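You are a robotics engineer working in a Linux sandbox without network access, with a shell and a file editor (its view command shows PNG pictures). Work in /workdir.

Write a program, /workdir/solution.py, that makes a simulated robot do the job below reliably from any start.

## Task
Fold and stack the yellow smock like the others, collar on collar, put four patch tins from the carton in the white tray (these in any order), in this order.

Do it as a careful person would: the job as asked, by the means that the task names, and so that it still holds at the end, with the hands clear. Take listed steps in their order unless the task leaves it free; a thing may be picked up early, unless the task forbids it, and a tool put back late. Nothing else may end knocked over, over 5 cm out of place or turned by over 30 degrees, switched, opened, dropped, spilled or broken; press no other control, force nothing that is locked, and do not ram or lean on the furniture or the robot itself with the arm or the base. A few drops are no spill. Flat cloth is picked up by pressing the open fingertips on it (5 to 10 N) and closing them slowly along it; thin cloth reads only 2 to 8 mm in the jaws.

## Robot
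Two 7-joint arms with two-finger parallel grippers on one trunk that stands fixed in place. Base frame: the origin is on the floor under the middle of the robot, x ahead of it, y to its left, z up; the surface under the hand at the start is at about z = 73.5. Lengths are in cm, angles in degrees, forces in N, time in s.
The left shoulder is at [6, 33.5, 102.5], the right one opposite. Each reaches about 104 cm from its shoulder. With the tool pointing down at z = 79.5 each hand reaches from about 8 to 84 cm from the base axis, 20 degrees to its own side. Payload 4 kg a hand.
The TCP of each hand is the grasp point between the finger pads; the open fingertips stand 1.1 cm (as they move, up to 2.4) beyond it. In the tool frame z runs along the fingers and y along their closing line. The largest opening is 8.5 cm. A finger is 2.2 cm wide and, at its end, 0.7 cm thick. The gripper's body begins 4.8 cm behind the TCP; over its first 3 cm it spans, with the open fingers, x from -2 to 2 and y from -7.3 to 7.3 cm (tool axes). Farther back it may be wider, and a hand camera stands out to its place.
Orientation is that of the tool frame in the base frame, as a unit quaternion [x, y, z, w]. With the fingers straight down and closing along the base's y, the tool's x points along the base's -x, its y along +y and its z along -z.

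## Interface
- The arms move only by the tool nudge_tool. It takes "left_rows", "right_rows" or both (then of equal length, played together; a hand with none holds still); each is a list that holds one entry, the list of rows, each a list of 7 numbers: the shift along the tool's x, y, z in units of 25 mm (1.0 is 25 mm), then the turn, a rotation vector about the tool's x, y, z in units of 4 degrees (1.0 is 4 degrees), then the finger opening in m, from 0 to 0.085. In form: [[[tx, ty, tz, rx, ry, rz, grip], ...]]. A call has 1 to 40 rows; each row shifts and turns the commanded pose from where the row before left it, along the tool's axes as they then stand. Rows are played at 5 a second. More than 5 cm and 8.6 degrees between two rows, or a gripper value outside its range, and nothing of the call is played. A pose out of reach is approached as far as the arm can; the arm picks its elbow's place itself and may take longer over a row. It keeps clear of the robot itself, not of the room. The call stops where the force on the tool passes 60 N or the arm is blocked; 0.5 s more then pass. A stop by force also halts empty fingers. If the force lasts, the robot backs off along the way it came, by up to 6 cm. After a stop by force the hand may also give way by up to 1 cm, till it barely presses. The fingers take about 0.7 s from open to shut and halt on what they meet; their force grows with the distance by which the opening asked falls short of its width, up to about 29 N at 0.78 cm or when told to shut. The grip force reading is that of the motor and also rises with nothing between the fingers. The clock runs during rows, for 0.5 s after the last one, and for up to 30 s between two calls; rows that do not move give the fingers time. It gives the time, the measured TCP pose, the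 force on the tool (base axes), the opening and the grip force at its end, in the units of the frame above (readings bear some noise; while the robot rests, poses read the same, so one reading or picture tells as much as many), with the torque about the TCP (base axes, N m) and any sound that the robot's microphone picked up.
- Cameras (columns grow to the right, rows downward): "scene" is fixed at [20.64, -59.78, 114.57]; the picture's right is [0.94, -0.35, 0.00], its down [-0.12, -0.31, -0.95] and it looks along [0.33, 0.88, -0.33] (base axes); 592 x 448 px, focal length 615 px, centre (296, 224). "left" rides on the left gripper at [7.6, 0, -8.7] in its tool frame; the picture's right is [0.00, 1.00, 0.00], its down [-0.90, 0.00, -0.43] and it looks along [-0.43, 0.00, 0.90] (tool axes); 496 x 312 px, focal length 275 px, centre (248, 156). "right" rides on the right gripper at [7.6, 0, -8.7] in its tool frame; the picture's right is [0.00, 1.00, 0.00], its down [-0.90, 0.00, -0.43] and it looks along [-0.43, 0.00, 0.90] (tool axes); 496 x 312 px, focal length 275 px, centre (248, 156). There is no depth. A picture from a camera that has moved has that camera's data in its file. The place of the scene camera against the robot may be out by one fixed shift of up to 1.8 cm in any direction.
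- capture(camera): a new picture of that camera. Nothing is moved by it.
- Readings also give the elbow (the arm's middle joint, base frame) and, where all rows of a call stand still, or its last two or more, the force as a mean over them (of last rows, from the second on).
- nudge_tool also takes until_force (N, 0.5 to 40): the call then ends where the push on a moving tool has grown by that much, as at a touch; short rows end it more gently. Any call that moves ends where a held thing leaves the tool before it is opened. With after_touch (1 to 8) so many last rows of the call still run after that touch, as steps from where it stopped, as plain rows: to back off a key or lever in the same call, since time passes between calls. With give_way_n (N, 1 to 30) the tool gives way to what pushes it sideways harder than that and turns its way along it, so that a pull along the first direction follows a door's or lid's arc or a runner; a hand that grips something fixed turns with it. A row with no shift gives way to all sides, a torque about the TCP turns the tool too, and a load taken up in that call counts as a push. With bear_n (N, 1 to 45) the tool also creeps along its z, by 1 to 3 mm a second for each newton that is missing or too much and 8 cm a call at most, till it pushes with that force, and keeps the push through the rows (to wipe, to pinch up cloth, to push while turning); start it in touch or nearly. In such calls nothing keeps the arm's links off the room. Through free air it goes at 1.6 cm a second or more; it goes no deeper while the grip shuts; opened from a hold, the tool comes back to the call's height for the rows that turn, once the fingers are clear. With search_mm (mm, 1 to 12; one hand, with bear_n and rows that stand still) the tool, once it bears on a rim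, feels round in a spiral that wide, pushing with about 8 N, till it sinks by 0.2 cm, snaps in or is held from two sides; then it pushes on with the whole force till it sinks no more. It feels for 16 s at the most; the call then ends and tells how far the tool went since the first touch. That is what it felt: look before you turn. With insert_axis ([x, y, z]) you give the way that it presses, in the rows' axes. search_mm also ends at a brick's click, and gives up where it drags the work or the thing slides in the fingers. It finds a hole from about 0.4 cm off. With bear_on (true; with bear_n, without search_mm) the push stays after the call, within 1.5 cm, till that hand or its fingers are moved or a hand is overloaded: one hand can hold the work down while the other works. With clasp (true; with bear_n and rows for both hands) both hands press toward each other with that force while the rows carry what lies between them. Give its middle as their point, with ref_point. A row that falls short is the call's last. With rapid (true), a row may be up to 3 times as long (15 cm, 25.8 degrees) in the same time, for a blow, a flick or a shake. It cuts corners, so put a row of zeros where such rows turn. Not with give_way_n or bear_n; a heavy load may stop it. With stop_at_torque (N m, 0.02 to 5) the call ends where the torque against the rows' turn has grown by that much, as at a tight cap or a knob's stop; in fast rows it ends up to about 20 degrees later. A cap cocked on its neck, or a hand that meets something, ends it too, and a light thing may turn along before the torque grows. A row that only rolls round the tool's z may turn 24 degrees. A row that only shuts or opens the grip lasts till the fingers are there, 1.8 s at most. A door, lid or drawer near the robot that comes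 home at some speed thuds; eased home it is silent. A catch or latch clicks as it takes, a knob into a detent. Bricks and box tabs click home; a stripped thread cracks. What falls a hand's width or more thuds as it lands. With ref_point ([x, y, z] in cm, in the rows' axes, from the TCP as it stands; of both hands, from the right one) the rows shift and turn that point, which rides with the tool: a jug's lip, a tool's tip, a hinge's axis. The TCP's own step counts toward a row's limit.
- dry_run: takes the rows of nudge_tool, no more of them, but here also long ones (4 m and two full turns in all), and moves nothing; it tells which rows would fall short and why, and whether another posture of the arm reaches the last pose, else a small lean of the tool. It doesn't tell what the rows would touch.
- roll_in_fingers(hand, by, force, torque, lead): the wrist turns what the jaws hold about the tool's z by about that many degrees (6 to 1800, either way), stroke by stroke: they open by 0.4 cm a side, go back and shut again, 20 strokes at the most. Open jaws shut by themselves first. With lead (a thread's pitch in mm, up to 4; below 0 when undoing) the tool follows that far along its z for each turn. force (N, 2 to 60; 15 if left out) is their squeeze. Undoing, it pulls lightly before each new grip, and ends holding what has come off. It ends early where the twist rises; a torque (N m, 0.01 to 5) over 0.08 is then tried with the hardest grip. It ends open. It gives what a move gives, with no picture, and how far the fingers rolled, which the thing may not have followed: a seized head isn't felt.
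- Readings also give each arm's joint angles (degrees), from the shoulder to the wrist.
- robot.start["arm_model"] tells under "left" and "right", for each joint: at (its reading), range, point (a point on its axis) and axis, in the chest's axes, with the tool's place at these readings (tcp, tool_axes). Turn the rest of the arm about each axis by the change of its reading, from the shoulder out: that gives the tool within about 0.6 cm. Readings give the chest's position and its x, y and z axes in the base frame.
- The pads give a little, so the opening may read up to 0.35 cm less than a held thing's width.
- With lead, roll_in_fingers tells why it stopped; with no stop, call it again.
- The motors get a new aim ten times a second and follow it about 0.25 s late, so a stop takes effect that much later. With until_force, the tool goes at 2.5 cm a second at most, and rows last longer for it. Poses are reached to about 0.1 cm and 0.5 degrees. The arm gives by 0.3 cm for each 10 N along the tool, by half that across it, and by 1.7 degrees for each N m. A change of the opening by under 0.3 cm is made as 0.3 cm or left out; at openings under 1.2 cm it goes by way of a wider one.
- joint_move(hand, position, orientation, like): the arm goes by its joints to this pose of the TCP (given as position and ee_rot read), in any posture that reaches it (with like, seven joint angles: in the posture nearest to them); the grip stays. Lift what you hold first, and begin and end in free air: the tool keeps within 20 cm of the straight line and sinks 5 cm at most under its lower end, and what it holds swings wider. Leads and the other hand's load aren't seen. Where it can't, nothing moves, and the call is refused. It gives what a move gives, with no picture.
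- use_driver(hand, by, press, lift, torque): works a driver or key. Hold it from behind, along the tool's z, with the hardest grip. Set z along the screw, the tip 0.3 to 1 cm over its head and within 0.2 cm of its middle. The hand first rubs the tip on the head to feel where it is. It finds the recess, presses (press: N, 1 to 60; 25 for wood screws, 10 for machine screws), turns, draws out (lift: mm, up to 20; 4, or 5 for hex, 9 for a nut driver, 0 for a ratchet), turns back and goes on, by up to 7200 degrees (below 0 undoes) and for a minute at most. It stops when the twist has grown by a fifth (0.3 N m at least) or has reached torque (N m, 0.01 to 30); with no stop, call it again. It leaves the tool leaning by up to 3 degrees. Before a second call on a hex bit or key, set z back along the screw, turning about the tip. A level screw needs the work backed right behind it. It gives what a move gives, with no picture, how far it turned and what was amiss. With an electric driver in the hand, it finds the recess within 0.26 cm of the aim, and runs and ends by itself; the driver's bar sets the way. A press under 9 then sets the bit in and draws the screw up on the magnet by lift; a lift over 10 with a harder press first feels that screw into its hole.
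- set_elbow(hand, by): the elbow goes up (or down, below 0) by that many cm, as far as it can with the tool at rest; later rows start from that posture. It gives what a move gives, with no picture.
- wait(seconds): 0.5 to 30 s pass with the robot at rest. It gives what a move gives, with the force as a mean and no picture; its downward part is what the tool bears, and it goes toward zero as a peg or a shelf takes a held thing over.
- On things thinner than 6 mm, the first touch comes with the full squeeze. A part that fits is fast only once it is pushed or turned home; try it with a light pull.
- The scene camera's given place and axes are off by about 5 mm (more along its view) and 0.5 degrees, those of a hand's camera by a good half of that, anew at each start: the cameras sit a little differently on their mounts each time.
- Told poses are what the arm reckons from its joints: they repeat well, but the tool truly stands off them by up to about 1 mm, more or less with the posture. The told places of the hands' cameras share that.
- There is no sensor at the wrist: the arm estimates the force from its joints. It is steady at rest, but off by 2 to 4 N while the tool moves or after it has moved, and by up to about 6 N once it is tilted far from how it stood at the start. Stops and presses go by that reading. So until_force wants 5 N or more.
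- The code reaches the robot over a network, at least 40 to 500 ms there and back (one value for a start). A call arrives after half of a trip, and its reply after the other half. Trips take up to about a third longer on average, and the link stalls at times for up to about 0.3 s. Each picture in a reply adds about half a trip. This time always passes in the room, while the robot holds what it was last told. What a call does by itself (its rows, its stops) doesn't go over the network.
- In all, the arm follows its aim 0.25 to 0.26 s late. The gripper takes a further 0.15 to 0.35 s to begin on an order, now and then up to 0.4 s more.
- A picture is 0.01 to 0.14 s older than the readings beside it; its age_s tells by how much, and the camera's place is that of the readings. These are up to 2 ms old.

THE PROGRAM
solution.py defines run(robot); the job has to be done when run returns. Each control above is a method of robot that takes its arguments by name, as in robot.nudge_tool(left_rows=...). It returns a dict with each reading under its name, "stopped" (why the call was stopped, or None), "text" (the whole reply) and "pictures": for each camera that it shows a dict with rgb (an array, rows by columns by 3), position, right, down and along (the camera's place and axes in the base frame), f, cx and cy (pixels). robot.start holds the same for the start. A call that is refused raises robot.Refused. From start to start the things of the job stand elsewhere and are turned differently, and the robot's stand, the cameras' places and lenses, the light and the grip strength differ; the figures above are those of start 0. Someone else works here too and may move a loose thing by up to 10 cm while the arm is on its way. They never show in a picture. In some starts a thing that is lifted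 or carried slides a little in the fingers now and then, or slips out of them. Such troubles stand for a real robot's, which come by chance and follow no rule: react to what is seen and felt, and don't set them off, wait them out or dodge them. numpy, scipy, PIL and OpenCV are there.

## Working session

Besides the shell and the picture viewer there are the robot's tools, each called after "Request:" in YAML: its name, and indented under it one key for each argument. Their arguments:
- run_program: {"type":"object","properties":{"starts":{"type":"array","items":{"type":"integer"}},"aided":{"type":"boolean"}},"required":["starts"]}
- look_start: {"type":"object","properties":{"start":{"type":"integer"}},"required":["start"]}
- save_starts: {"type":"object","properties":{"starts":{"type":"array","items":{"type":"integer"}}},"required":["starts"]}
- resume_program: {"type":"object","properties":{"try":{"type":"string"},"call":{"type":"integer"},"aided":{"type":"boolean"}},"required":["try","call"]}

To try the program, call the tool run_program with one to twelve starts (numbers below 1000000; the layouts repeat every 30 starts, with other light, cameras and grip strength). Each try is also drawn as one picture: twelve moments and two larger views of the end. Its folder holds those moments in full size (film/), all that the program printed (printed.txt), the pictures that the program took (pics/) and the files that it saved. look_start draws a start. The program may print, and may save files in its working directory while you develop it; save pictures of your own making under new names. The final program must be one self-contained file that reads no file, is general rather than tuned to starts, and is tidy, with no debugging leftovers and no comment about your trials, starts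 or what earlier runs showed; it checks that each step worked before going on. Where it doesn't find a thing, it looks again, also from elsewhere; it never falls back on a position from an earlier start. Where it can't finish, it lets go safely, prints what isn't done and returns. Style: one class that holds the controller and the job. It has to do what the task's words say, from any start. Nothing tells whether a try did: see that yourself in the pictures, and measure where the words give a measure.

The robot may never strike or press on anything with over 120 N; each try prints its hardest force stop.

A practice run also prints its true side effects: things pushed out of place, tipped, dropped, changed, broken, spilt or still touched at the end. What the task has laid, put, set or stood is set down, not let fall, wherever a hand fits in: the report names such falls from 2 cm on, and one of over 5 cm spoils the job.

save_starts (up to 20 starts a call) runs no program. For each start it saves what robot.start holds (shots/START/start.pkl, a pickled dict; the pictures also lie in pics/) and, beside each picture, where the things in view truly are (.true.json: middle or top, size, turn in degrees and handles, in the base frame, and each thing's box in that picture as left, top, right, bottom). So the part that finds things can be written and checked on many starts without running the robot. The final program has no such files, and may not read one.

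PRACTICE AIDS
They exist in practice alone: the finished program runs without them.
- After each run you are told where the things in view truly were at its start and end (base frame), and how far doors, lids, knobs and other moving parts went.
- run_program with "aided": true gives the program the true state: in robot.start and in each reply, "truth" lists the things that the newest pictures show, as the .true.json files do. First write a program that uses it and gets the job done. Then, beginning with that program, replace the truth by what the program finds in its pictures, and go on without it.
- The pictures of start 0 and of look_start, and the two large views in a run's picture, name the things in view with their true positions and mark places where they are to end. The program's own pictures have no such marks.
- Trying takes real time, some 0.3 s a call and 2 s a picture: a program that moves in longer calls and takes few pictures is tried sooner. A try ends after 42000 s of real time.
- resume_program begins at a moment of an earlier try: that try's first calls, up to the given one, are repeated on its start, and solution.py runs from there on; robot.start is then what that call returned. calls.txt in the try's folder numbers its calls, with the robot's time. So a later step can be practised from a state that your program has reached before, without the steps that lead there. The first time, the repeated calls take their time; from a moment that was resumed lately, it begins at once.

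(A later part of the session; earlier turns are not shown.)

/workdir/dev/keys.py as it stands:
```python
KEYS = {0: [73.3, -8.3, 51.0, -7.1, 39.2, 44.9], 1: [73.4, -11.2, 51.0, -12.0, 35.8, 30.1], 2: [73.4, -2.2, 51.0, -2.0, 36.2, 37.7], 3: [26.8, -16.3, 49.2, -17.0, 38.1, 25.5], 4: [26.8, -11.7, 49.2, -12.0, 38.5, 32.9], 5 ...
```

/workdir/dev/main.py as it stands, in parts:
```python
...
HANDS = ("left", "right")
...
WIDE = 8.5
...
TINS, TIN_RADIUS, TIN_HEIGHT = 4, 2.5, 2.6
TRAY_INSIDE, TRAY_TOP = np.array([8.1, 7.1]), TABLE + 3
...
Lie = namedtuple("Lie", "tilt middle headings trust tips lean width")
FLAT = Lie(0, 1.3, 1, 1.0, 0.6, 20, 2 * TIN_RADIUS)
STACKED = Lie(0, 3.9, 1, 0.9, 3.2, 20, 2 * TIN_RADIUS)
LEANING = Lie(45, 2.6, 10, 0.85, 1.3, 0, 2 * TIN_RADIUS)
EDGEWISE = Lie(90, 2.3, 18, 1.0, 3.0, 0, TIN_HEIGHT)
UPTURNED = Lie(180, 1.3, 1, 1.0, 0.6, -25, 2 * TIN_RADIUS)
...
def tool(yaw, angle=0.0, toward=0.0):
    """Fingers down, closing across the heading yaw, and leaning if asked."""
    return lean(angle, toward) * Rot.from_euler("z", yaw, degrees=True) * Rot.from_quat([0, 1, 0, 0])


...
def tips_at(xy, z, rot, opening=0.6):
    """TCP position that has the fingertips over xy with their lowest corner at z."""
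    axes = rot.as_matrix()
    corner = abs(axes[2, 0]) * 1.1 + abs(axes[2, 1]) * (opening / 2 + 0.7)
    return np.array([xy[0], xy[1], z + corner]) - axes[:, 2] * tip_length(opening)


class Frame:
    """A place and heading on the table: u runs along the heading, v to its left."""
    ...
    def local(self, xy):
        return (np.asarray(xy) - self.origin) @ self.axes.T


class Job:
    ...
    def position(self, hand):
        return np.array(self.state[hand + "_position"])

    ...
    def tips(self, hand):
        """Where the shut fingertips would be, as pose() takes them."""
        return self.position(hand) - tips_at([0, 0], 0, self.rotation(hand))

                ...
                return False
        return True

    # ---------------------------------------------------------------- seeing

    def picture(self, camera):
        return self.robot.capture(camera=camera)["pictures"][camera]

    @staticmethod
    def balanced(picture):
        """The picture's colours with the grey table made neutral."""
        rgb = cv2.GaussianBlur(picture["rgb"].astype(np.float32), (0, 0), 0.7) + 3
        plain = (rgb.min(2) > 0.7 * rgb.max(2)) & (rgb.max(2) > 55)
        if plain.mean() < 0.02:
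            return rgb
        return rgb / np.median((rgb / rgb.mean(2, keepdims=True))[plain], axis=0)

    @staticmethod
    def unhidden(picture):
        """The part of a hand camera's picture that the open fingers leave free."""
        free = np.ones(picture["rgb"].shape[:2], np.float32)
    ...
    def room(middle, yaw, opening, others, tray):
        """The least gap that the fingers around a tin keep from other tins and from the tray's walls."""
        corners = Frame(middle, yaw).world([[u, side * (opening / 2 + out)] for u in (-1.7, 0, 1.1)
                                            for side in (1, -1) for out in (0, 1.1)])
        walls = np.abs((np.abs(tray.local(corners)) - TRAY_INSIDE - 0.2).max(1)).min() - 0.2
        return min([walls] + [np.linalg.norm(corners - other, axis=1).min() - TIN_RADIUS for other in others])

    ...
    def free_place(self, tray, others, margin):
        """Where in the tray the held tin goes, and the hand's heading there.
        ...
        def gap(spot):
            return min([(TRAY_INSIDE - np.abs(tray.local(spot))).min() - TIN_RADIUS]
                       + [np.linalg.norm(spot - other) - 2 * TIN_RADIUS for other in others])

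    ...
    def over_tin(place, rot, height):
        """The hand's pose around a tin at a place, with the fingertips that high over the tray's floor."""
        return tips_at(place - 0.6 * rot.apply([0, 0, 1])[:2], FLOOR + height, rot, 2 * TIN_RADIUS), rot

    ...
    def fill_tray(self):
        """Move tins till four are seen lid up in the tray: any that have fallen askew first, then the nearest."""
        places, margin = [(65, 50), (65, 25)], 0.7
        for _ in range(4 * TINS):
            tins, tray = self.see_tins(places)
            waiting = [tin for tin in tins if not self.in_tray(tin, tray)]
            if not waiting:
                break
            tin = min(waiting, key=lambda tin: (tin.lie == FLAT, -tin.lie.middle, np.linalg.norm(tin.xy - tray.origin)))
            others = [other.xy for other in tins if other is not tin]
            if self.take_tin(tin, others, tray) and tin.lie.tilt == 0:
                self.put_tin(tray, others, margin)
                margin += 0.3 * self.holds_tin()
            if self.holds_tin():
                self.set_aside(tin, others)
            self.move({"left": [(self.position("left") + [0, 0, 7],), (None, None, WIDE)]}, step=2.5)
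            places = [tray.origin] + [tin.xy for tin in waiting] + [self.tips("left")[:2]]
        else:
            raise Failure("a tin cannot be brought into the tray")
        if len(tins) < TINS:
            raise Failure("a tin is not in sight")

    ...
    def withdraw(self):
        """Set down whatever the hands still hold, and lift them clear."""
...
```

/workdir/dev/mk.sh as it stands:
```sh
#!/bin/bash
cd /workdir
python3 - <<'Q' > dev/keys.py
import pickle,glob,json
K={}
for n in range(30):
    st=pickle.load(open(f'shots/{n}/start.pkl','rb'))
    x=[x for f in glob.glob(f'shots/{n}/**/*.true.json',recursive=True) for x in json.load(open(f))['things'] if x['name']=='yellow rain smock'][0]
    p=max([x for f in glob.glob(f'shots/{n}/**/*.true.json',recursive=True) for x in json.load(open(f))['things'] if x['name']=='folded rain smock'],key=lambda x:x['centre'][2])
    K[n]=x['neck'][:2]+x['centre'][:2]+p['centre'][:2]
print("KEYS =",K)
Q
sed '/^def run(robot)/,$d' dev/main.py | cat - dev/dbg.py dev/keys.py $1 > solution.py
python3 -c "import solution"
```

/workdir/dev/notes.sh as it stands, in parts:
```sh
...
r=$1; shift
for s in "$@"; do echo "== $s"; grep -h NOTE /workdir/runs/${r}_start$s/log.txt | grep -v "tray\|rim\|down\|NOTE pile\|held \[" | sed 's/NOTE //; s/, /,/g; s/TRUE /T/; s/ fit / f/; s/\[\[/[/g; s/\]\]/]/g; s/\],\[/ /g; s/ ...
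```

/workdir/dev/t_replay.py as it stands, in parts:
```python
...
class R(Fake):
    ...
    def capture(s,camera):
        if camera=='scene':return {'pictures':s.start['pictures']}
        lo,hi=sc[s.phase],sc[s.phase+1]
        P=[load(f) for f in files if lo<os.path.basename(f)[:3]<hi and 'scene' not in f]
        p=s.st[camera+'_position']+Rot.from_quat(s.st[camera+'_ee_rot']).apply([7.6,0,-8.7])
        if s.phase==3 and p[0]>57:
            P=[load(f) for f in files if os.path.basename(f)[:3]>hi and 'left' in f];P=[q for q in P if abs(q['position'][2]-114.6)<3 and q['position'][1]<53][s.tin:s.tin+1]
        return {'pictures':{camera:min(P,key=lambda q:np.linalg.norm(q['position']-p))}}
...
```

View /workdir/view/m.png

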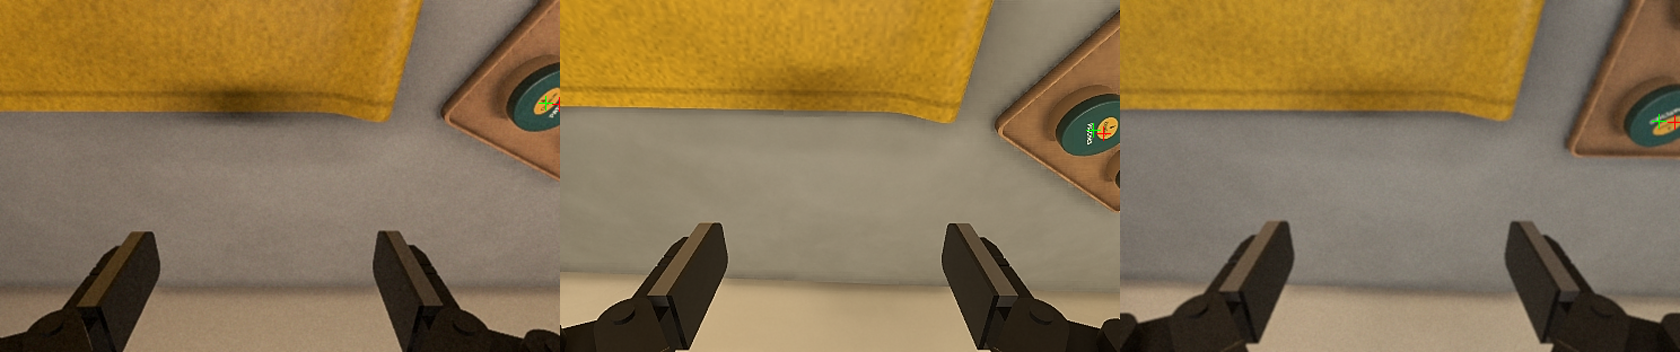

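```bash
cd /workdir; python3 - <<'Q'
s=open('dev/main.py').read()
def rep(a,b,n=1):
    global s
    assert s.count(a)==n,(a,s.count(a))
    s=s.replace(a,b)
rep("LEANING = Lie(45, 2.6, 10, 0.85,","LEANING = Lie(45, 2.6, 10, 0.83,")
rep('''    @staticmethod
    def in_tray(tin, tray):
        return tin.lie == FLAT and (np.abs(tray.local(tin.xy)) < TRAY_INSIDE - TIN_RADIUS + 0.7).all()
''','''    @staticmethod
    def beyond_wall(points, tray):
        """How far points lie outside the middle of the tray's wall; negative inside."""
        return (np.abs(tray.local(points)) - TRAY_INSIDE - 0.2).max(-1)
''')
rep('''    @staticmethod
    def room(middle, yaw,''','''    def room(self, middle, yaw,''')
rep("walls = np.abs((np.abs(tray.local(corners)) - TRAY_INSIDE - 0.2).max(1)).min() - 0.2","walls = np.abs(self.beyond_wall(corners, tray)).min() - 0.2")
rep('''            return min([(TRAY_INSIDE - np.abs(tray.local(spot))).min() - TIN_RADIUS]
''','''            return min([-self.beyond_wall(spot, tray) - 0.2 - TIN_RADIUS]
''')
rep("if not self.in_tray(tin, tray)]","if tin.lie != FLAT or self.beyond_wall(tin.xy, tray) > -2]")
rep('''            if self.take_tin(tin, others, tray) and tin.lie.tilt == 0:
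''','''            level = tin.lie.tilt == 0 and abs(self.beyond_wall(tin.xy, tray)) > 2
            if self.take_tin(tin, others, tray) and level:
''')
open('dev/main.py','w').write(s)
Q
cat > dev/dbg.py <<'E'


import time
class Dbg(Job):
    def move(self, ways, **kw):
        t, c = time.time(), self.state["clock"]
        ok = super().move(ways, **kw)
        L = self.state
        self.log(f"[{L['clock']:.1f} +{L['clock']-c:.1f}s real {time.time()-t:.0f}]", *[f"{h[0]}{np.round(L[h+'_position'],1).tolist()} F{L[h+'_contact_force']} o{L[h+'_opening']} J{np.round(L[h+'_joint angles']).astype(int).tolist()}" for h in ways], L.get("sound") or "")
        if not ok and "until_force" not in kw:
            self.note("SHORT", L["clock"], L["stopped"], *[l[:230] for l in L["text"].split("\n") if "reach" in l])
        return ok

    def jump(self, hand, *a, **k):
        c = self.state["clock"]
        super().jump(hand, *a, **k)
        self.log("jump", hand, round(self.state["clock"] - c, 1), self.state[hand + "_joint angles"], self.state["stopped"])

    def note(self, *a):
        self.log('NOTE', *a)

    def log(self, *a):
        with open("log.txt", "a") as f:
            print(*a, file=f)

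    def picture(self, cam):
        r = self.robot.capture(camera=cam)
        for x in things(r):
            if x["name"] == "yellow rain smock":
                self.true = x
            if x["name"] == "patch tin":
                self.__dict__.setdefault("tt", {})[tuple(np.round(x["centre"]))] = x
        return r["pictures"][cam]

    def see_tins(self, places):
        self.tt, c = {}, self.state["clock"]
        tins, tray = super().see_tins(places)
        T = list(self.tt.values())
        self.note("see", round(self.state["clock"] - c), "tray", tray.origin.round(1), *["%s t%d/%.1f w%.1f" % (t.xy.round(), t.lie.tilt, t.lie.middle, self.beyond_wall(t.xy, tray)) for t in tins if t.lie != FLAT or abs(self.beyond_wall(t.xy, tray)) < 2.5],
                  "n", len(tins), "in", sum(self.beyond_wall(t.xy, tray) < -2 for t in tins), "TRUE", [(np.round(x["centre"], 1).tolist(), x["tilt"]) for x in T if x["tilt"] > 3 or x["centre"][2] > 75.5])
        return tins, tray

    def take_tin(self, tin, others, tray):
        r = super().take_tin(tin, others, tray)
        if not r or tin.lie != FLAT:
            self.note("take", tin.lie[:2], r, self.state["left_opening"])
        return r

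def things(r):
    t = r.get("truth") or []
    return t["things"] if isinstance(t, dict) else t

def layout(robot):
    T = things(robot.start)
    x = [x for x in T if x["name"] == "yellow rain smock"][0]
    p = max((x for x in T if x["name"] == "folded rain smock"), key=lambda x: x["centre"][2])
    key = np.r_[x["neck"][:2], x["centre"][:2], p["centre"][:2]]
    return min(KEYS, key=lambda k: np.linalg.norm(KEYS[k] - key))
E
cat > dev/h7.py <<'E'
class Dropper(Dbg):
    count = 0
    def put_tin(j, tray, others, margin):
        j.count += 1
        if j.count not in j.when:
            return super().put_tin(tray, others, margin)
        rng, tin = j.rng, j.tips("left")[:2]
        goal, yaw = j.free_place(tray, others, margin)
        rot = tool(180 + yaw, 20, yaw)
        line = [tin + (goal - tin) * s for s in np.linspace(0, 1, 200)]
        edge = next(p for p in line if j.beyond_wall(p, tray) < 0)
        d = (goal - tin) / np.linalg.norm(goal - tin)
        place = edge + d * (rng.uniform(-2.6, 1.8) if rng.random() < 0.75 else rng.uniform(-12, -3))
        step = rng.choice([0.01, 1.0, 1.5])
        j.move({"left": [j.over_tin(place - d * step * 2.5, rot, 4.6)]}, step=2.5)
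        j.move({"left": [j.over_tin(place + d * step * (i - 1.5), rot, 4.6 + 0.5 * max(0, i - 2)) + (5.6 if i > 0 else 4.3,) for i in range(4)]}, step=2.5)
        j.note("DROP")

    def set_aside(j, tin, others):
        super().set_aside(tin, others)
        j.picture("scene")

    def find_upturned(j, pictures, tins):
        j.yellow = lambda c: np.zeros(c.shape[:2], bool)
        return super().find_upturned(pictures, tins)

def run(robot):
    j = Dropper(robot)
    n = layout(robot)
    j.rng = np.random.default_rng(int(abs(robot.start["pictures"]["scene"]["position"][0]) * 1000))
    j.when = (1, 4)
    j.pile = Frame(np.array(KEYS[n][4:]) - [12, 0], 0)
    j.move({hand: [(np.r_[j.position(hand)[:2], 108],)] for hand in HANDS})
    j.jump("right", (38, -48, 105), tool(180, 5))
    j.jump("left", (42, 36, 112), tool(180, 5))
    try:
        if n in FLIP:
            j.when = ()
            for k in range(2):
                tins, tray = j.see_tins([(65, 50), (65, 25)] + [j.tips("left")[:2]] * k)
                t = min(tins, key=lambda t: t.xy[1] if k else t.xy[0])
                others = [o.xy for o in tins if o is not t]
                t = t._replace(toward=t.toward + 180) if k and t.lie == EDGEWISE else t._replace(lie=UPTURNED)
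                if j.take_tin(t, others, tray):
                    j.set_aside(t, others)
                j.move({"left": [(j.position("left") + [0, 0, 7],), (None, None, WIDE)]}, step=2.5)
        j.fill_tray()
    except Failure as e:
        print("FAIL", e)
    j.withdraw()
FLIP = (18, 19)
E
bash dev/mk.sh dev/h7.py; python3 - <<'Q'
exec(open('/workdir/dev/keys.py').read())
print({k:(round(v[3]),round(v[4]),round(v[5])) for k,v in KEYS.items()})
Q
```

```text
{0: (-7, 39, 45), 1: (-12, 36, 30), 2: (-2, 36, 38), 3: (-17, 38, 26), 4: (-12, 38, 33), 5: (-17, 37, 27), 6: (-17, 40, 25), 7: (-17, 38, 28), 8: (-22, 38, 27), 9: (-12, 39, 35), 10: (-17, 38, 31), 11: (-17, 38, 28), 12: (-22, 38, 22), 13: (-2, 39, 36), 14: (-17, 36, 26), 15: (-7, 37, 39), 16: (-7, 38, 38), 17: (-12, 38, 39), 18: (-22, 40, 20), 19: (-12, 38, 34), 20: (-7, 38, 42), 21: (-17, 38, 29), 22: (-12, 39, 31), 23: (-17, 38, 32), 24: (-2, 42, 41), 25: (-12, 37, 26), 26: (-12, 38, 26), 27: (-12, 40, 39), 28: (-12, 38, 36), 29: (-12, 37, 39)}
```

Request:
run_program:
  starts: [102,105,108,109,110,114,120,123,127,122]
  aided: true

```text
start 102: the program ran to its end; ended at 313 s after 133 calls; force stops 0; side effects: none; picture: runs/014_start102/film.png
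truly, at the start (base frame, cm): yellow rain smock middle [51.0, -22.0, 73.9], its own corners (two of the hem, then the upper outer ends) [[25.0, -3.9, 74.2], [25.1, -39.7, 74.7], [63.4, -49.1, 74.5], [63.3, 5.2, 74.5]], the middle of its top edge [73.4, -21.9, 73.7], 100% lying open; patch tin middle [71.3, 22.2, 75.2], turned 81.0 degrees; white tray top [71.1, 40.5, 73.9], turned -82.0 degrees; patch tin middle [76.9, 16.0, 75.2], turned 35.0 degrees; patch tin middle [70.3, 10.1, 75.2], turned 12.0 degrees; patch tin middle [64.7, 16.4, 75.2], turned 58.0 degrees; folded rain smock middle [38.0, 22.5, 79.6], turned -98.0 degrees; folded rain smock middle [38.8, 23.0, 77.5], turned -98.0 degrees; folded rain smock middle [37.7, 22.5, 75.6], turned -99.0 degrees; brown work board middle [38.2, 22.5, 74.0], turned -98.0 degrees; carton middle [70.8, 16.2, 74.2], turned 42.0 degrees; order tray middle [71.1, 40.5, 75.0], turned -82.0 degrees
truly, at the end (base frame, cm): yellow rain smock middle [51.0, -22.0, 73.8], its own corners (two of the hem, then the upper outer ends) [[25.0, -3.9, 74.1], [25.1, -39.7, 74.7], [63.5, -49.2, 74.5], [63.3, 5.2, 74.5]], the middle of its top edge [73.4, -21.9, 73.7], 100% lying open; patch tin middle [69.6, 36.8, 75.2], turned -44.0 degrees; patch tin middle [74.7, 44.1, 75.2], turned 79.0 degrees; patch tin middle [66.9, 42.9, 75.2], turned 45.0 degrees; patch tin middle [74.7, 37.6, 75.2], turned 107.0 degrees; smock tub middle [65.2, -64.6, 77.0], turned -86.0 degrees; folded rain smock middle [38.0, 22.5, 79.6], turned -98.0 degrees

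start 105: the program ran to its end; ended at 631 s after 268 calls; force stops 0; side effects: none; picture: runs/014_start105/film.png
truly, at the start (base frame, cm): yellow rain smock middle [51.0, -7.0, 73.9], its own corners (two of the hem, then the upper outer ends) [[24.7, 10.6, 74.2], [25.4, -25.1, 74.7], [63.9, -33.9, 74.5], [62.8, 20.5, 74.5]], the middle of its top edge [73.4, -6.5, 73.7], 100% lying open; patch tin middle [76.2, 22.4, 75.2], turned -34.0 degrees; white tray top [67.9, 54.8, 73.9], turned -103.0 degrees; patch tin middle [72.1, 33.8, 75.2], turned -11.0 degrees; patch tin middle [79.9, 29.9, 75.2], turned 12.0 degrees; patch tin middle [68.3, 26.3, 75.2], turned -57.0 degrees; folded rain smock middle [36.9, 38.9, 79.6], turned -97.0 degrees; folded rain smock middle [37.7, 39.5, 77.5], turned -96.0 degrees; folded rain smock middle [36.7, 39.0, 75.6], turned -98.0 degrees; brown work board middle [37.1, 39.0, 74.0], turned -97.0 degrees; order tray middle [67.9, 54.8, 75.0], turned -103.0 degrees
truly, at the end (base frame, cm): yellow rain smock middle [51.3, -6.9, 73.8], its own corners (two of the hem, then the upper outer ends) [[25.5, 11.1, 73.9], [25.5, -24.6, 74.8], [64.0, -34.0, 74.4], [63.0, 20.4, 74.5]], the middle of its top edge [73.5, -6.6, 73.7], 100% lying open; patch tin middle [50.0, 4.1, 75.2], turned -7.0 degrees; white tray top [67.9, 54.8, 73.9], turned -103.0 degrees; patch tin middle [68.1, 26.9, 75.2], turned -58.0 degrees; patch tin middle [79.8, 30.2, 75.2], turned 11.0 degrees; patch tin middle [75.9, 22.8, 75.2], turned -35.0 degrees; smock tub middle [64.2, -48.7, 77.0], turned -90.0 degrees; folded rain smock middle [36.9, 38.9, 79.6], turned -97.0 degrees; folded rain smock middle [37.7, 39.5, 77.5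], turned -96.0 degrees; folded rain smock middle [36.7, 39.0, 75.6], turned -98.0 degrees; brown work board middle [37.1, 39.0, 74.0], turned -97.0 degrees; carton middle [74.0, 28.5, 74.2], turned -28.0 degrees
FAIL a tin cannot be brought into the tray

start 108: the program ran to its end; ended at 914 s after 324 calls; force stops 0; side effects: none; picture: runs/014_start108/film.png
truly, at the start (base frame, cm): yellow rain smock middle [51.0, -21.9, 73.9], its own corners (two of the hem, then the upper outer ends) [[23.9, -5.5, 74.2], [26.2, -41.2, 74.7], [65.1, -48.3, 74.5], [61.6, 6.0, 74.5]], the middle of its top edge [73.3, -20.5, 73.7], 100% lying open; patch tin middle [76.6, 22.3, 75.2], turned 44.0 degrees; white tray top [68.1, 42.9, 73.9], turned -74.0 degrees; patch tin middle [77.3, 13.9, 75.2], turned -2.0 degrees; patch tin middle [67.9, 21.6, 75.2], turned 21.0 degrees; patch tin middle [68.5, 13.2, 75.2], turned -25.0 degrees; folded rain smock middle [39.6, 20.4, 79.6], turned -85.0 degrees; folded rain smock middle [39.5, 21.6, 77.5], turned -84.0 degrees; folded rain smock middle [39.4, 20.3, 75.6], turned -86.0 degrees; brown work board middle [39.8, 20.5, 74.0], turned -85.0 degrees; order tray middle [68.1, 42.9, 75.0], turned -74.0 degrees; carton middle [72.6, 17.8, 74.2], turned 5.0 degrees
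truly, at the end (base frame, cm): yellow rain smock middle [51.8, -21.9, 73.8], its own corners (two of the hem, then the upper outer ends) [[25.5, -4.7, 74.1], [26.5, -40.3, 74.8], [65.2, -48.5, 74.4], [62.7, 5.7, 74.5]], the middle of its top edge [74.0, -21.0, 73.7], 100% lying open; patch tin middle [53.3, -13.7, 75.2], turned 120.0 degrees; white tray top [68.1, 42.9, 73.9], turned -74.0 degrees; patch tin middle [77.3, 13.9, 75.2], turned -2.0 degrees; patch tin middle [68.5, 13.2, 75.2], turned -25.0 degrees; patch tin middle [76.6, 22.3, 75.2], turned 44.0 degrees; folded rain smock middle [39.6, 20.4, 79.6], turned -85.0 degrees; folded rain smock middle [39.5, 21.6, 77.5], turned -84.0 degrees; folded rain smock middle [39.4, 20.3, 75.6], turned -86.0 degrees; brown work board middle [39.8, 20.5, 74.0], turned -85.0 degrees; smock tub middle [64.8, -65.4, 77.0], turned -91.0 degrees
FAIL a tin cannot be brought into the tray

start 109: the program ran to its end; ended at 754 s after 322 calls; force stops 0; side effects: patch tin was let fall 5 cm into its place; picture: runs/014_start109/film.png
truly, at the start (base frame, cm): yellow rain smock middle [49.2, -12.1, 73.9], its own corners (two of the hem, then the upper outer ends) [[76.0, -28.8, 74.2], [74.2, 6.9, 74.7], [35.4, 14.4, 74.5], [38.3, -39.9, 74.5]], the middle of its top edge [26.8, -13.2, 73.7], 100% lying open; patch tin middle [73.0, 18.0, 75.2], turned -49.0 degrees; white tray top [71.3, 48.3, 73.9], turned -69.0 degrees; patch tin middle [64.6, 17.6, 75.2], turned -95.0 degrees; patch tin middle [64.2, 26.4, 75.2], turned -118.0 degrees; patch tin middle [72.6, 26.8, 75.2], turned -72.0 degrees; folded rain smock middle [38.3, 33.8, 79.6], turned -97.0 degrees; order tray middle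 [71.3, 48.3, 75.0], turned -69.0 degrees; folded rain smock middle [39.1, 34.3, 77.5], turned -96.0 degrees; folded rain smock middle [38.0, 33.8, 75.6], turned -98.0 degrees; brown work board middle [38.5, 33.8, 74.0], turned -97.0 degrees; carton middle [68.6, 22.2, 74.2], turned -88.0 degrees
truly, at the end (base frame, cm): yellow rain smock middle [50.3, -12.0, 73.8], its own corners (two of the hem, then the upper outer ends) [[76.3, -29.9, 73.7], [75.8, 6.0, 74.7], [38.3, 14.9, 74.5], [38.0, -39.2, 74.5]], the middle of its top edge [28.0, -12.1, 73.7], 100% lying open; patch tin middle [48.8, -0.5, 75.2], turned -142.0 degrees; white tray top [71.3, 48.3, 73.9], turned -69.0 degrees; patch tin middle [64.6, 17.6, 75.2], turned -95.0 degrees; patch tin middle [72.6, 26.8, 75.2], turned -72.0 degrees; patch tin middle [73.0, 18.0, 75.2], turned -49.0 degrees; carton middle [68.6, 22.2, 74.2], turned -88.0 degrees; smock tub middle [66.4, -52.0, 77.0], turned -94.0 degrees; folded rain smock middle [38.3, 33.8, 79.6], turned -97.0 degrees; folded rain smock middle [39.1, 34.3, 77.5], turned -96.0 degrees
FAIL a tin cannot be brought into the tray

start 110: the program ran to its end; ended at 529 s after 255 calls; force stops 0; side effects: order tray was pushed out of place; picture: runs/014_start110/film.png
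truly, at the start (base frame, cm): yellow rain smock middle [51.0, -7.1, 73.9], its own corners (two of the hem, then the upper outer ends) [[26.3, 12.7, 74.2], [24.0, -23.0, 74.7], [61.6, -35.0, 74.5], [65.0, 19.3, 74.5]], the middle of its top edge [73.3, -8.5, 73.7], 100% lying open; patch tin middle [67.8, 26.3, 75.2], turned -118.0 degrees; white tray top [69.1, 55.7, 73.9], turned -86.0 degrees; patch tin middle [78.8, 31.5, 75.2], turned -95.0 degrees; patch tin middle [71.0, 34.5, 75.2], turned -141.0 degrees; patch tin middle [75.7, 23.3, 75.2], turned -72.0 degrees; folded rain smock middle [37.9, 42.2, 79.6], turned -100.0 degrees; folded rain smock middle [38.6, 42.7, 77.5], turned -99.0 degrees; folded rain smock middle [37.6, 42.2, 75.6], turned -100.0 degrees; brown work board middle [38.1, 42.2, 74.0], turned -100.0 degrees; carton middle [73.3, 28.9, 74.2], turned -111.0 degrees; order tray middle [69.1, 55.7, 75.0], turned -86.0 degrees
truly, at the end (base frame, cm): yellow rain smock middle [50.9, -7.1, 73.8], its own corners (two of the hem, then the upper outer ends) [[26.3, 12.8, 74.1], [23.9, -23.0, 74.7], [61.6, -35.0, 74.5], [65.2, 18.9, 74.4]], the middle of its top edge [73.2, -8.5, 73.7], 100% lying open; patch tin middle [52.3, -13.1, 75.6], turned 169.0 degrees; patch tin middle [52.6, -2.4, 75.6], turned -155.0 degrees; patch tin middle [47.0, -8.9, 75.6], turned -142.0 degrees; patch tin middle [76.2, 21.1, 75.2], turned -25.0 degrees; order tray middle [51.3, -8.6, 75.4], turned -128.0 degrees; smock tub middle [65.0, -50.0, 77.0], turned -90.0 degrees
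FAIL a tin cannot be brought into the tray

start 114: the program ran to its end; ended at 580 s after 253 calls; force stops 0; side effects: none; picture: runs/014_start114/film.png
truly, at the start (base frame, cm): yellow rain smock middle [54.2, -2.0, 73.9], its own corners (two of the hem, then the upper outer ends) [[79.4, -21.0, 74.2], [80.7, 14.7, 74.7], [42.7, 25.6, 74.5], [40.9, -28.7, 74.5]], the middle of its top edge [31.8, -1.2, 73.7], 100% lying open; patch tin middle [75.1, 34.6, 75.2], turned 155.0 degrees; white tray top [70.3, 59.2, 73.9], turned -93.0 degrees; patch tin middle [75.9, 26.3, 75.2], turned -159.0 degrees; patch tin middle [67.1, 25.4, 75.2], turned -136.0 degrees; patch tin middle [66.4, 33.8, 75.2], turned 178.0 degrees; folded rain smock middle [42.3, 41.0, 79.6], turned -95.0 degrees; folded rain smock middle [43.1, 41.6, 77.5], turned -95.0 degrees; folded rain smock middle [42.0, 41.0, 75.6], turned -96.0 degrees; brown work board middle [42.5, 41.0, 74.0], turned -95.0 degrees; order tray middle [70.3, 59.2, 75.0], turned -93.0 degrees
truly, at the end (base frame, cm): yellow rain smock middle [54.4, -2.1, 73.8], its own corners (two of the hem, then the upper outer ends) [[79.6, -21.1, 73.9], [80.7, 14.7, 74.7], [42.9, 25.4, 74.4], [41.0, -28.7, 74.4]], the middle of its top edge [32.1, -1.3, 73.7], 100% lying open; patch tin middle [59.1, 6.6, 75.2], turned 65.0 degrees; white tray top [70.3, 59.4, 73.9], turned -93.0 degrees; patch tin middle [74.5, 62.0, 75.2], turned -161.0 degrees; patch tin middle [66.7, 62.5, 75.2], turned -161.0 degrees; patch tin middle [55.7, -2.4, 76.2], turned -96.0 degrees; smock tub middle [70.8, -43.9, 77.0], turned -95.0 degrees
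FAIL a tin cannot be brought into the tray

start 120: the program ran to its end; ended at 216 s after 100 calls; force stops 0; side effects: patch tin was let fall 4 cm into its place; picture: runs/014_start120/film.png
truly, at the start (base frame, cm): yellow rain smock middle [51.0, -7.1, 73.9], its own corners (two of the hem, then the upper outer ends) [[26.1, 12.6, 74.2], [24.1, -23.1, 74.7], [61.8, -34.9, 74.5], [64.9, 19.4, 74.5]], the middle of its top edge [73.3, -8.3, 73.7], 100% lying open; patch tin middle [75.4, 35.1, 75.2], turned 61.0 degrees; white tray top [65.3, 57.9, 73.9], turned -90.0 degrees; patch tin middle [64.3, 30.1, 75.2], turned 84.0 degrees; patch tin middle [72.1, 26.9, 75.2], turned 38.0 degrees; patch tin middle [67.7, 38.3, 75.2], turned 107.0 degrees; folded rain smock middle [39.2, 44.9, 79.6], turned -97.0 degrees; folded rain smock middle [40.0, 45.5, 77.5], turned -96.0 degrees; folded rain smock middle [39.0, 44.9, 75.6], turned -98.0 degrees; brown work board middle [39.4, 44.9, 74.0], turned -97.0 degrees; carton middle [69.9, 32.6, 74.2], turned 68.0 degrees; order tray middle [65.3, 57.9, 75.0], turned -90.0 degrees
truly, at the end (base frame, cm): yellow rain smock middle [51.0, -7.1, 73.8], its own corners (two of the hem, then the upper outer ends) [[26.1, 12.6, 74.1], [24.1, -23.1, 74.7], [61.8, -34.9, 74.5], [64.9, 19.4, 74.5]], the middle of its top edge [73.3, -8.3, 73.7], 100% lying open; patch tin middle [69.4, 55.2, 75.2], turned -20.0 degrees; patch tin middle [61.6, 61.7, 75.2], turned 33.0 degrees; patch tin middle [69.2, 62.0, 75.2], turned 79.0 degrees; patch tin middle [63.0, 52.8, 75.2], turned 43.0 degrees; smock tub middle [64.1, -50.4, 77.0], turned -88.0 degrees; carton middle [69.9, 32.6, 74.2],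 turned 68.0 degrees; folded rain smock middle [39.2, 44.9, 79.6], turned -97.0 degrees

start 123: the program ran to its end; ended at 234 s after 119 calls; force stops 0; side effects: none; picture: runs/014_start123/film.png
truly, at the start (base frame, cm): yellow rain smock middle [49.2, -17.0, 73.9], its own corners (two of the hem, then the upper outer ends) [[74.5, -35.9, 74.2], [75.6, -0.2, 74.7], [37.6, 10.6, 74.5], [36.0, -43.8, 74.5]], the middle of its top edge [26.8, -16.3, 73.7], 100% lying open; patch tin middle [69.8, 25.7, 75.2], turned -10.0 degrees; white tray top [68.1, 46.0, 73.9], turned -77.0 degrees; patch tin middle [66.0, 18.2, 75.2], turned -56.0 degrees; patch tin middle [73.9, 14.3, 75.2], turned -33.0 degrees; patch tin middle [77.6, 21.8, 75.2], turned 13.0 degrees; folded rain smock middle [38.1, 25.6, 79.6], turned -89.0 degrees; folded rain smock middle [38.2, 26.6, 77.5], turned -88.0 degrees; folded rain smock middle [37.8, 25.5, 75.6], turned -90.0 degrees; brown work board middle [38.3, 25.6, 74.0], turned -89.0 degrees; order tray middle [68.1, 46.0, 75.0], turned -77.0 degrees; carton middle [71.8, 20.0, 74.2], turned -26.0 degrees
truly, at the end (base frame, cm): yellow rain smock middle [49.2, -17.0, 73.8], its own corners (two of the hem, then the upper outer ends) [[74.5, -35.9, 74.1], [75.6, -0.2, 74.7], [37.6, 10.6, 74.5], [36.0, -43.8, 74.5]], the middle of its top edge [26.8, -16.3, 73.7], 100% lying open; patch tin middle [66.3, 41.8, 75.2], turned 30.0 degrees; white tray top [68.1, 46.1, 73.9], turned -77.0 degrees; patch tin middle [63.6, 48.5, 75.2], turned 3.0 degrees; patch tin middle [71.3, 50.2, 75.2], turned -33.0 degrees; patch tin middle [71.7, 44.1, 75.2], turned 132.0 degrees; smock tub middle [64.7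, -58.2, 77.0], turned -93.0 degrees; folded rain smock middle [38.1, 25.6, 79.6], turned -89.0 degrees

start 127: the program ran to its end; ended at 440 s after 206 calls; force stops 0; side effects: order tray was pushed out of place; picture: runs/014_start127/film.png
truly, at the start (base frame, cm): yellow rain smock middle [51.0, -16.9, 73.9], its own corners (two of the hem, then the upper outer ends) [[23.9, -0.5, 74.2], [26.2, -36.2, 74.7], [65.1, -43.2, 74.5], [61.5, 11.0, 74.5]], the middle of its top edge [73.3, -15.5, 73.7], 100% lying open; patch tin middle [78.1, 28.8, 75.2], turned 66.0 degrees; patch tin middle [81.8, 21.3, 75.2], turned 20.0 degrees; patch tin middle [70.2, 24.9, 75.2], turned 43.0 degrees; patch tin middle [74.0, 17.4, 75.2], turned -3.0 degrees; folded rain smock middle [38.2, 28.5, 79.6], turned -84.0 degrees; folded rain smock middle [38.0, 29.7, 77.5], turned -83.0 degrees; folded rain smock middle [37.9, 28.4, 75.6], turned -85.0 degrees; brown work board middle [38.4, 28.5, 74.0], turned -84.0 degrees; order tray middle [69.9, 47.6, 75.0], turned -81.0 degrees
truly, at the end (base frame, cm): yellow rain smock middle [51.0, -16.9, 73.8], its own corners (two of the hem, then the upper outer ends) [[23.9, -0.5, 74.1], [26.2, -36.2, 74.7], [65.1, -43.2, 74.5], [61.6, 11.0, 74.5]], the middle of its top edge [73.3, -15.5, 73.7], 100% lying open; patch tin middle [71.9, 3.0, 75.9], turned 179.0 degrees; white tray top [75.3, 6.3, 74.8], turned -86.0 degrees; patch tin middle [79.3, 10.3, 76.3], turned 54.0 degrees; patch tin middle [71.6, 10.0, 76.5], turned 25.0 degrees; patch tin middle [77.1, 2.3, 75.7], turned 32.0 degrees; order tray middle [75.3, 6.2, 75.9], turned -86.0 degrees; smock tub middle [66.2, -59.3, 77.0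], turned -90.0 degrees; folded rain smock middle [38.2, 28.5, 79.6], turned -84.0 degrees

start 122: the program ran to its end; ended at 713 s after 277 calls; force stops 0; side effects: none; picture: runs/014_start122/film.png
truly, at the start (base frame, cm): yellow rain smock middle [51.0, -2.0, 73.9], its own corners (two of the hem, then the upper outer ends) [[25.2, 16.3, 74.2], [24.9, -19.4, 74.7], [63.1, -29.3, 74.5], [63.5, 25.1, 74.5]], the middle of its top edge [73.4, -2.2, 73.7], 100% lying open; patch tin middle [74.3, 26.4, 75.2], turned -49.0 degrees; white tray top [64.3, 60.4, 73.9], turned -102.0 degrees; patch tin middle [79.9, 32.7, 75.2], turned -3.0 degrees; patch tin middle [73.3, 38.5, 75.2], turned -26.0 degrees; patch tin middle [67.7, 32.3, 75.2], turned -72.0 degrees; order tray middle [64.3, 60.4, 75.0], turned -102.0 degrees; folded rain smock middle [36.2, 37.7, 79.6], turned -86.0 degrees; folded rain smock middle [36.2, 39.0, 77.5], turned -86.0 degrees; folded rain smock middle [36.0, 37.7, 75.6], turned -87.0 degrees; brown work board middle [36.4, 37.8, 74.0], turned -86.0 degrees; carton middle [73.8, 32.5, 74.2], turned -42.0 degrees
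truly, at the end (base frame, cm): yellow rain smock middle [51.1, -2.0, 73.8], its own corners (two of the hem, then the upper outer ends) [[25.5, 16.4, 74.2], [25.0, -19.2, 74.8], [63.2, -29.3, 74.5], [63.6, 25.1, 74.5]], the middle of its top edge [73.4, -2.2, 73.7], 100% lying open; patch tin middle [50.3, 3.9, 76.2], turned 80.0 degrees; white tray top [64.3, 60.5, 73.9], turned -102.0 degrees; patch tin middle [79.9, 32.7, 75.2], turned -3.0 degrees; patch tin middle [67.7, 32.3, 75.2], turned -72.0 degrees; patch tin middle [74.3, 26.4, 75.2], turned -49.0 degrees; folded rain smock middle [36.2, 37.7, 79.6], turned -86.0 degrees; smock tub middle [64.5, -45.9, 77.0], turned -92.0 degrees; folded rain smock middle [36.2, 39.0, 77.5], turned -86.0 degrees; folded rain smock middle [36.0, 37.7, 75.6], turned -87.0 degrees; brown work board middle [36.4, 37.8, 74.0], turned -86.0 degrees
FAIL a tin cannot be brought into the tray
```

```bash
cd /workdir; for s in 102 105 110 127; do echo "== $s"; grep -h NOTE runs/014_start$s/log.txt | sed 's/NOTE //; s/, /,/g; s/the commanded.*//' | cut -c1-150 | head -19; done
```

```text
== 102
see 5 tray [71.4 40.1] n 4 in 0 TRUE []
DROP
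see 5 tray [71.3 40.2] [70. 36.] t90/2.3 w-3.9 n 4 in 1 TRUE [([69.7,36.0,76.4],90)]
take (90,2.3) True 2.61
see 9 tray [71.3 40.2] n 4 in 0 TRUE []
see 7 tray [71.4 40.2] n 4 in 1 TRUE []
see 9 tray [71.3 40.2] n 4 in 2 TRUE []
SHORT 182.2 stopped in row 7 (left hand): the held thing left the tool; 
DROP
see 10 tray [71.3 40.2] [ 53. -12.] t45/2.6 w41.3 n 4 in 2 TRUE []
take (45,2.6) True 4.96
see 8 tray [71.4 40.1] n 4 in 2 TRUE []
see 9 tray [71.4 40.1] n 4 in 3 TRUE []
see 7 tray [71.3 40.2] n 4 in 4 TRUE []
== 105
see 5 tray [68.1 54.5] n 4 in 0 TRUE []
DROP
see 3 tray [68.1 54.6] [67. 39.] t180/1.3 w6.9 n 4 in 0 TRUE [([66.9,39.4,75.6],160)]
take (180,1.3) True 5.17
see 7 tray [68.1 54.7] [52.  5.] t90/2.3 w43.9 n 4 in 0 TRUE [([50.7,5.0,76.2],87)]
take (90,2.3) False 6.08
see 18 tray [68.1 54.5] [53.  4.] t90/2.3 w44.3 n 4 in 0 TRUE [([50.9,5.0,76.2],90)]
take (90,2.3) True 2.6
see 8 tray [68.1 54.7] [51.  4.] t180/1.3 w45.0 n 4 in 0 TRUE [([50.5,4.2,75.2],180)]
take (180,1.3) True 4.96
see 8 tray [68.1 54.5] [53.  5.] t90/2.3 w43.5 n 4 in 0 TRUE [([51.1,5.1,76.2],90)]
SHORT 201.9 None left hand out of reach,approached as far as the arm can: row 8 (row 8: joint 6,7 at its end (1 is at the shoulder); short by 1.3 cm a
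take (90,2.3) True 2.6
see 8 tray [68.1 54.5] [51.  5.] t180/1.3 w43.7 n 4 in 0 TRUE [([51.0,5.2,75.2],180)]
take (180,1.3) True 4.96
see 9 tray [68.1 54.5] [53.  4.] t90/2.3 w43.9 n 4 in 0 TRUE [([51.2,5.2,76.2],90)]
SHORT 286.1 None left hand out of reach,approached as far as the arm can: row 9 (row 9: joint 6,7 at its end (1 is at the shoulder); short by 1.4 cm a
take (90,2.3) True 2.64
see 9 tray [68.1 54.5] [50.  4.] t180/1.3 w45.2 n 4 in 0 TRUE [([50.0,4.0,75.2],180)]
== 110
see 4 tray [68.9 55.3] n 4 in 0 TRUE []
DROP
see 4 tray [69.  55.2] [72. 47.] t0/3.9 w-0.1 n 4 in 0 TRUE [([72.0,47.5,77.8],0)]
take (0,3.9) True 5.09
see 7 tray [68.9 55.2] n 4 in 0 TRUE []
see 6 tray [68.9 55.3] n 4 in 1 TRUE []
SHORT 129.7 stopped in row 7 (left hand): the held thing left the tool; 
see 9 tray [68.9 55.5] n 4 in 1 TRUE [([70.1,37.3,75.7],12)]
DROP
see 8 tray [68.9 55.3] n 4 in 1 TRUE []
take (0,1.3) False 6.12
see 6 tray [68.9 55.3] n 4 in 1 TRUE []
take (0,1.3) False 6.12
see 6 tray [68.9 55.2] n 4 in 1 TRUE []
take (0,1.3) False 6.12
see 6 tray [69.  55.2] n 4 in 1 TRUE []
SHORT 249.2 stopped in row 2 (left hand): the held thing left the tool; 
take (0,1.3) False 3.89
SHORT 250.0 stopped in row 1 (left hand): the held thing left the tool; 
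== 127
see 5 tray [69.7 48.1] n 4 in 0 TRUE []
DROP
see 3 tray [69.8 48. ] [73. 36.] t90/2.3 w4.0 n 4 in 0 TRUE [([73.6,35.7,76.0],90)]
take (90,2.3) True 2.61
see 8 tray [69.7 48.1] n 4 in 0 TRUE []
see 6 tray [69.7 48.1] n 4 in 1 TRUE []
see 7 tray [69.7 48.1] n 4 in 2 TRUE []
DROP
see 7 tray [69.7 48.1] n 4 in 2 TRUE []
see 6 tray [76.3 56.7] [74. 46.] t0/1.3 w2.5 n 4 in 2 TRUE []
SHORT 242.6 None left hand out of reach,approached as far as the arm can: row 5 (row 5: joint 7 at its end (1 is at the shoulder); short by 1.8 cm and
SHORT 244.5 None left hand out of reach,approached as far as the arm can: row 1 (row 1: joint 7 at its end (1 is at the shoulder); short by 1.7 cm and
see 14 tray [71.9 -2. ] n 4 in 2 TRUE []
see 2 tray [75.1  5.5] n 4 in 2 TRUE [([79.4,9.0,76.2],5),([71.5,8.6,76.4],5),([72.5,-6.2,75.0],4)]
see 2 tray [71.7 -1.9] n 4 in 2 TRUE []
see 2 tray [75.1  6.4] n 4 in 2 TRUE [([79.4,9.9,76.2],5),([71.5,9.3,76.5],5),([72.8,-5.4,75.0],4)]
SHORT 383.5 None left hand out of reach,approached as far as the arm can: row 7 (row 7: joint 7 at its end (1 is at the shoulder); short by 0.7 cm and
see 2 tray [75.2  6.6] n 4 in 3 TRUE [([79.3,10.4,76.3],5),([71.5,9.6,76.5],5),([77.1,2.3,75.7],5)]
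see 4 tray [75.1  6.6] n 4 in 4 TRUE [([71.9,3.0,75.9],5),([79.3,10.3,76.3],5),([71.6,10.0,76.5],5),([77.1,2.3,75.7],5)]
```

```bash
cd /workdir; for s in 108 109 114 122; do echo "== $s"; grep -h NOTE runs/014_start$s/log.txt | sed 's/NOTE //; s/, /,/g; s/the commanded.*//' | cut -c1-150 | head -14; done
```

```text
== 108
see 6 tray [68.  42.9] n 4 in 0 TRUE []
take (180,1.3) True 5.0
see 22 tray [68.1 42.9] [ 54. -13.] t90/2.3 w41.4 n 4 in 0 TRUE [([53.8,-13.2,76.2],90)]
SHORT 86.8 None left hand out of reach,approached as far as the arm can: row 10 (row 10: joint 7 at its end (1 is at the shoulder); short by 2.2 cm an
take (90,2.3) True 2.6
see 15 tray [68.  42.9] [ 53. -14.] t180/1.3 w41.6 n 4 in 0 TRUE [([52.9,-13.9,75.2],180)]
take (180,1.3) True 4.96
see 10 tray [68.1 42.9] [ 54. -14.] t90/2.3 w42.0 n 4 in 0 TRUE [([52.1,-13.0,76.2],90)]
SHORT 185.0 None left hand out of reach,approached as far as the arm can: row 10 (row 10: joint 7 at its end (1 is at the shoulder); short by 0.9 cm a
take (90,2.3) True 2.6
see 9 tray [68.  42.9] [ 52. -14.] t180/1.3 w41.7 n 4 in 0 TRUE [([52.5,-13.8,75.2],180)]
take (180,1.3) True 5.0
see 9 tray [68.1 42.9] [ 54. -13.] t90/2.3 w41.5 n 4 in 0 TRUE [([52.2,-12.9,76.2],90)]
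SHORT 284.6 None left hand out of reach,approached as far as the arm can: row 10 (row 10: joint 7 at its end (1 is at the shoulder); short by 1.8 cm a
== 109
see 4 tray [70.8 48. ] n 4 in 0 TRUE []
take (180,1.3) True 5.0
see 9 tray [70.7 47.9] [52. -0.] t90/2.3 w29.9 n 4 in 0 TRUE [([52.3,-0.1,76.2],89)]
SHORT 63.7 None left hand out of reach,approached as far as the arm can: row 10 (row 10: joint 6,7 at its end (1 is at the shoulder); short by 3.1 cm 
take (90,2.3) True 2.6
see 32 tray [70.8 47.8] [52. -0.] t180/1.3 w29.5 n 4 in 0 TRUE [([52.0,0.0,75.2],180)]
take (180,1.3) True 4.95
see 7 tray [70.7 48. ] [54. -0.] t90/2.3 w30.7 n 4 in 0 TRUE [([52.3,0.0,76.2],93)]
take (90,2.3) True 2.6
see 7 tray [70.7 47.9] [53. -1.] t180/1.3 w31.0 n 4 in 0 TRUE [([53.1,-0.6,75.2],180)]
take (180,1.3) True 4.92
see 6 tray [70.7 47.9] [53. -1.] t90/2.3 w31.2 n 4 in 0 TRUE [([52.1,-0.1,76.2],93)]
SHORT 246.0 None left hand out of reach,approached as far as the arm can: row 10 (row 10: joint 7 at its end (1 is at the shoulder); short by 1.9 cm a
take (90,2.3) True 2.6
== 114
see 5 tray [70.3 58.8] n 4 in 0 TRUE []
DROP
see 4 tray [70.4 58.9] [71. 49.] t45/2.6 w2.1 n 4 in 0 TRUE [([70.7,49.0,76.3],51)]
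take (45,2.6) True 4.99
see 6 tray [70.3 58.9] n 4 in 0 TRUE []
see 6 tray [70.3 58.9] n 4 in 1 TRUE []
see 6 tray [70.4 58.9] n 4 in 2 TRUE []
DROP
see 8 tray [70.3 59. ] [70. 44.] t180/1.3 w6.5 n 4 in 2 TRUE [([69.4,44.8,74.8],180)]
take (180,1.3) True 5.04
see 8 tray [70.3 59.1] [58. -3.] t90/2.3 w54.8 n 4 in 2 TRUE [([56.2,-2.8,76.2],90)]
take (90,2.3) True 2.64
see 7 tray [70.4 59. ] [56. -4.] t180/1.3 w55.1 n 4 in 2 TRUE [([56.2,-3.4,75.2],180)]
take (180,1.3) True 4.97
== 122
see 6 tray [64.  60.8] n 4 in 0 TRUE []
DROP
see 4 tray [64.1 60.9] [68. 58.] t180/1.3 w-2.9 n 4 in 1 TRUE [([68.3,58.0,75.2],180)]
take (180,1.3) True 5.14
see 9 tray [64.1 60.9] [52.  4.] t90/2.3 w49.9 n 4 in 0 TRUE [([50.3,3.9,76.2],90)]
take (90,2.3) True 2.63
see 9 tray [64.  60.8] [50.  5.] t180/1.3 w49.2 n 4 in 0 TRUE [([50.3,4.5,75.2],180)]
take (180,1.3) True 4.92
see 9 tray [64.  60.8] [52.  4.] t90/2.3 w49.8 n 4 in 0 TRUE [([50.4,3.8,76.2],90)]
SHORT 177.0 None left hand out of reach,approached as far as the arm can: row 9 (row 9: joint 6,7 at its end (1 is at the shoulder); short by 1.2 cm a
take (90,2.3) True 2.59
see 9 tray [64.  60.9] [50.  5.] t180/1.3 w49.2 n 4 in 0 TRUE [([50.3,4.4,75.2],180)]
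take (180,1.3) True 4.96
see 9 tray [64.  60.9] [52.  4.] t90/2.3 w49.5 n 4 in 0 TRUE [([50.3,3.9,76.2],89)]
```

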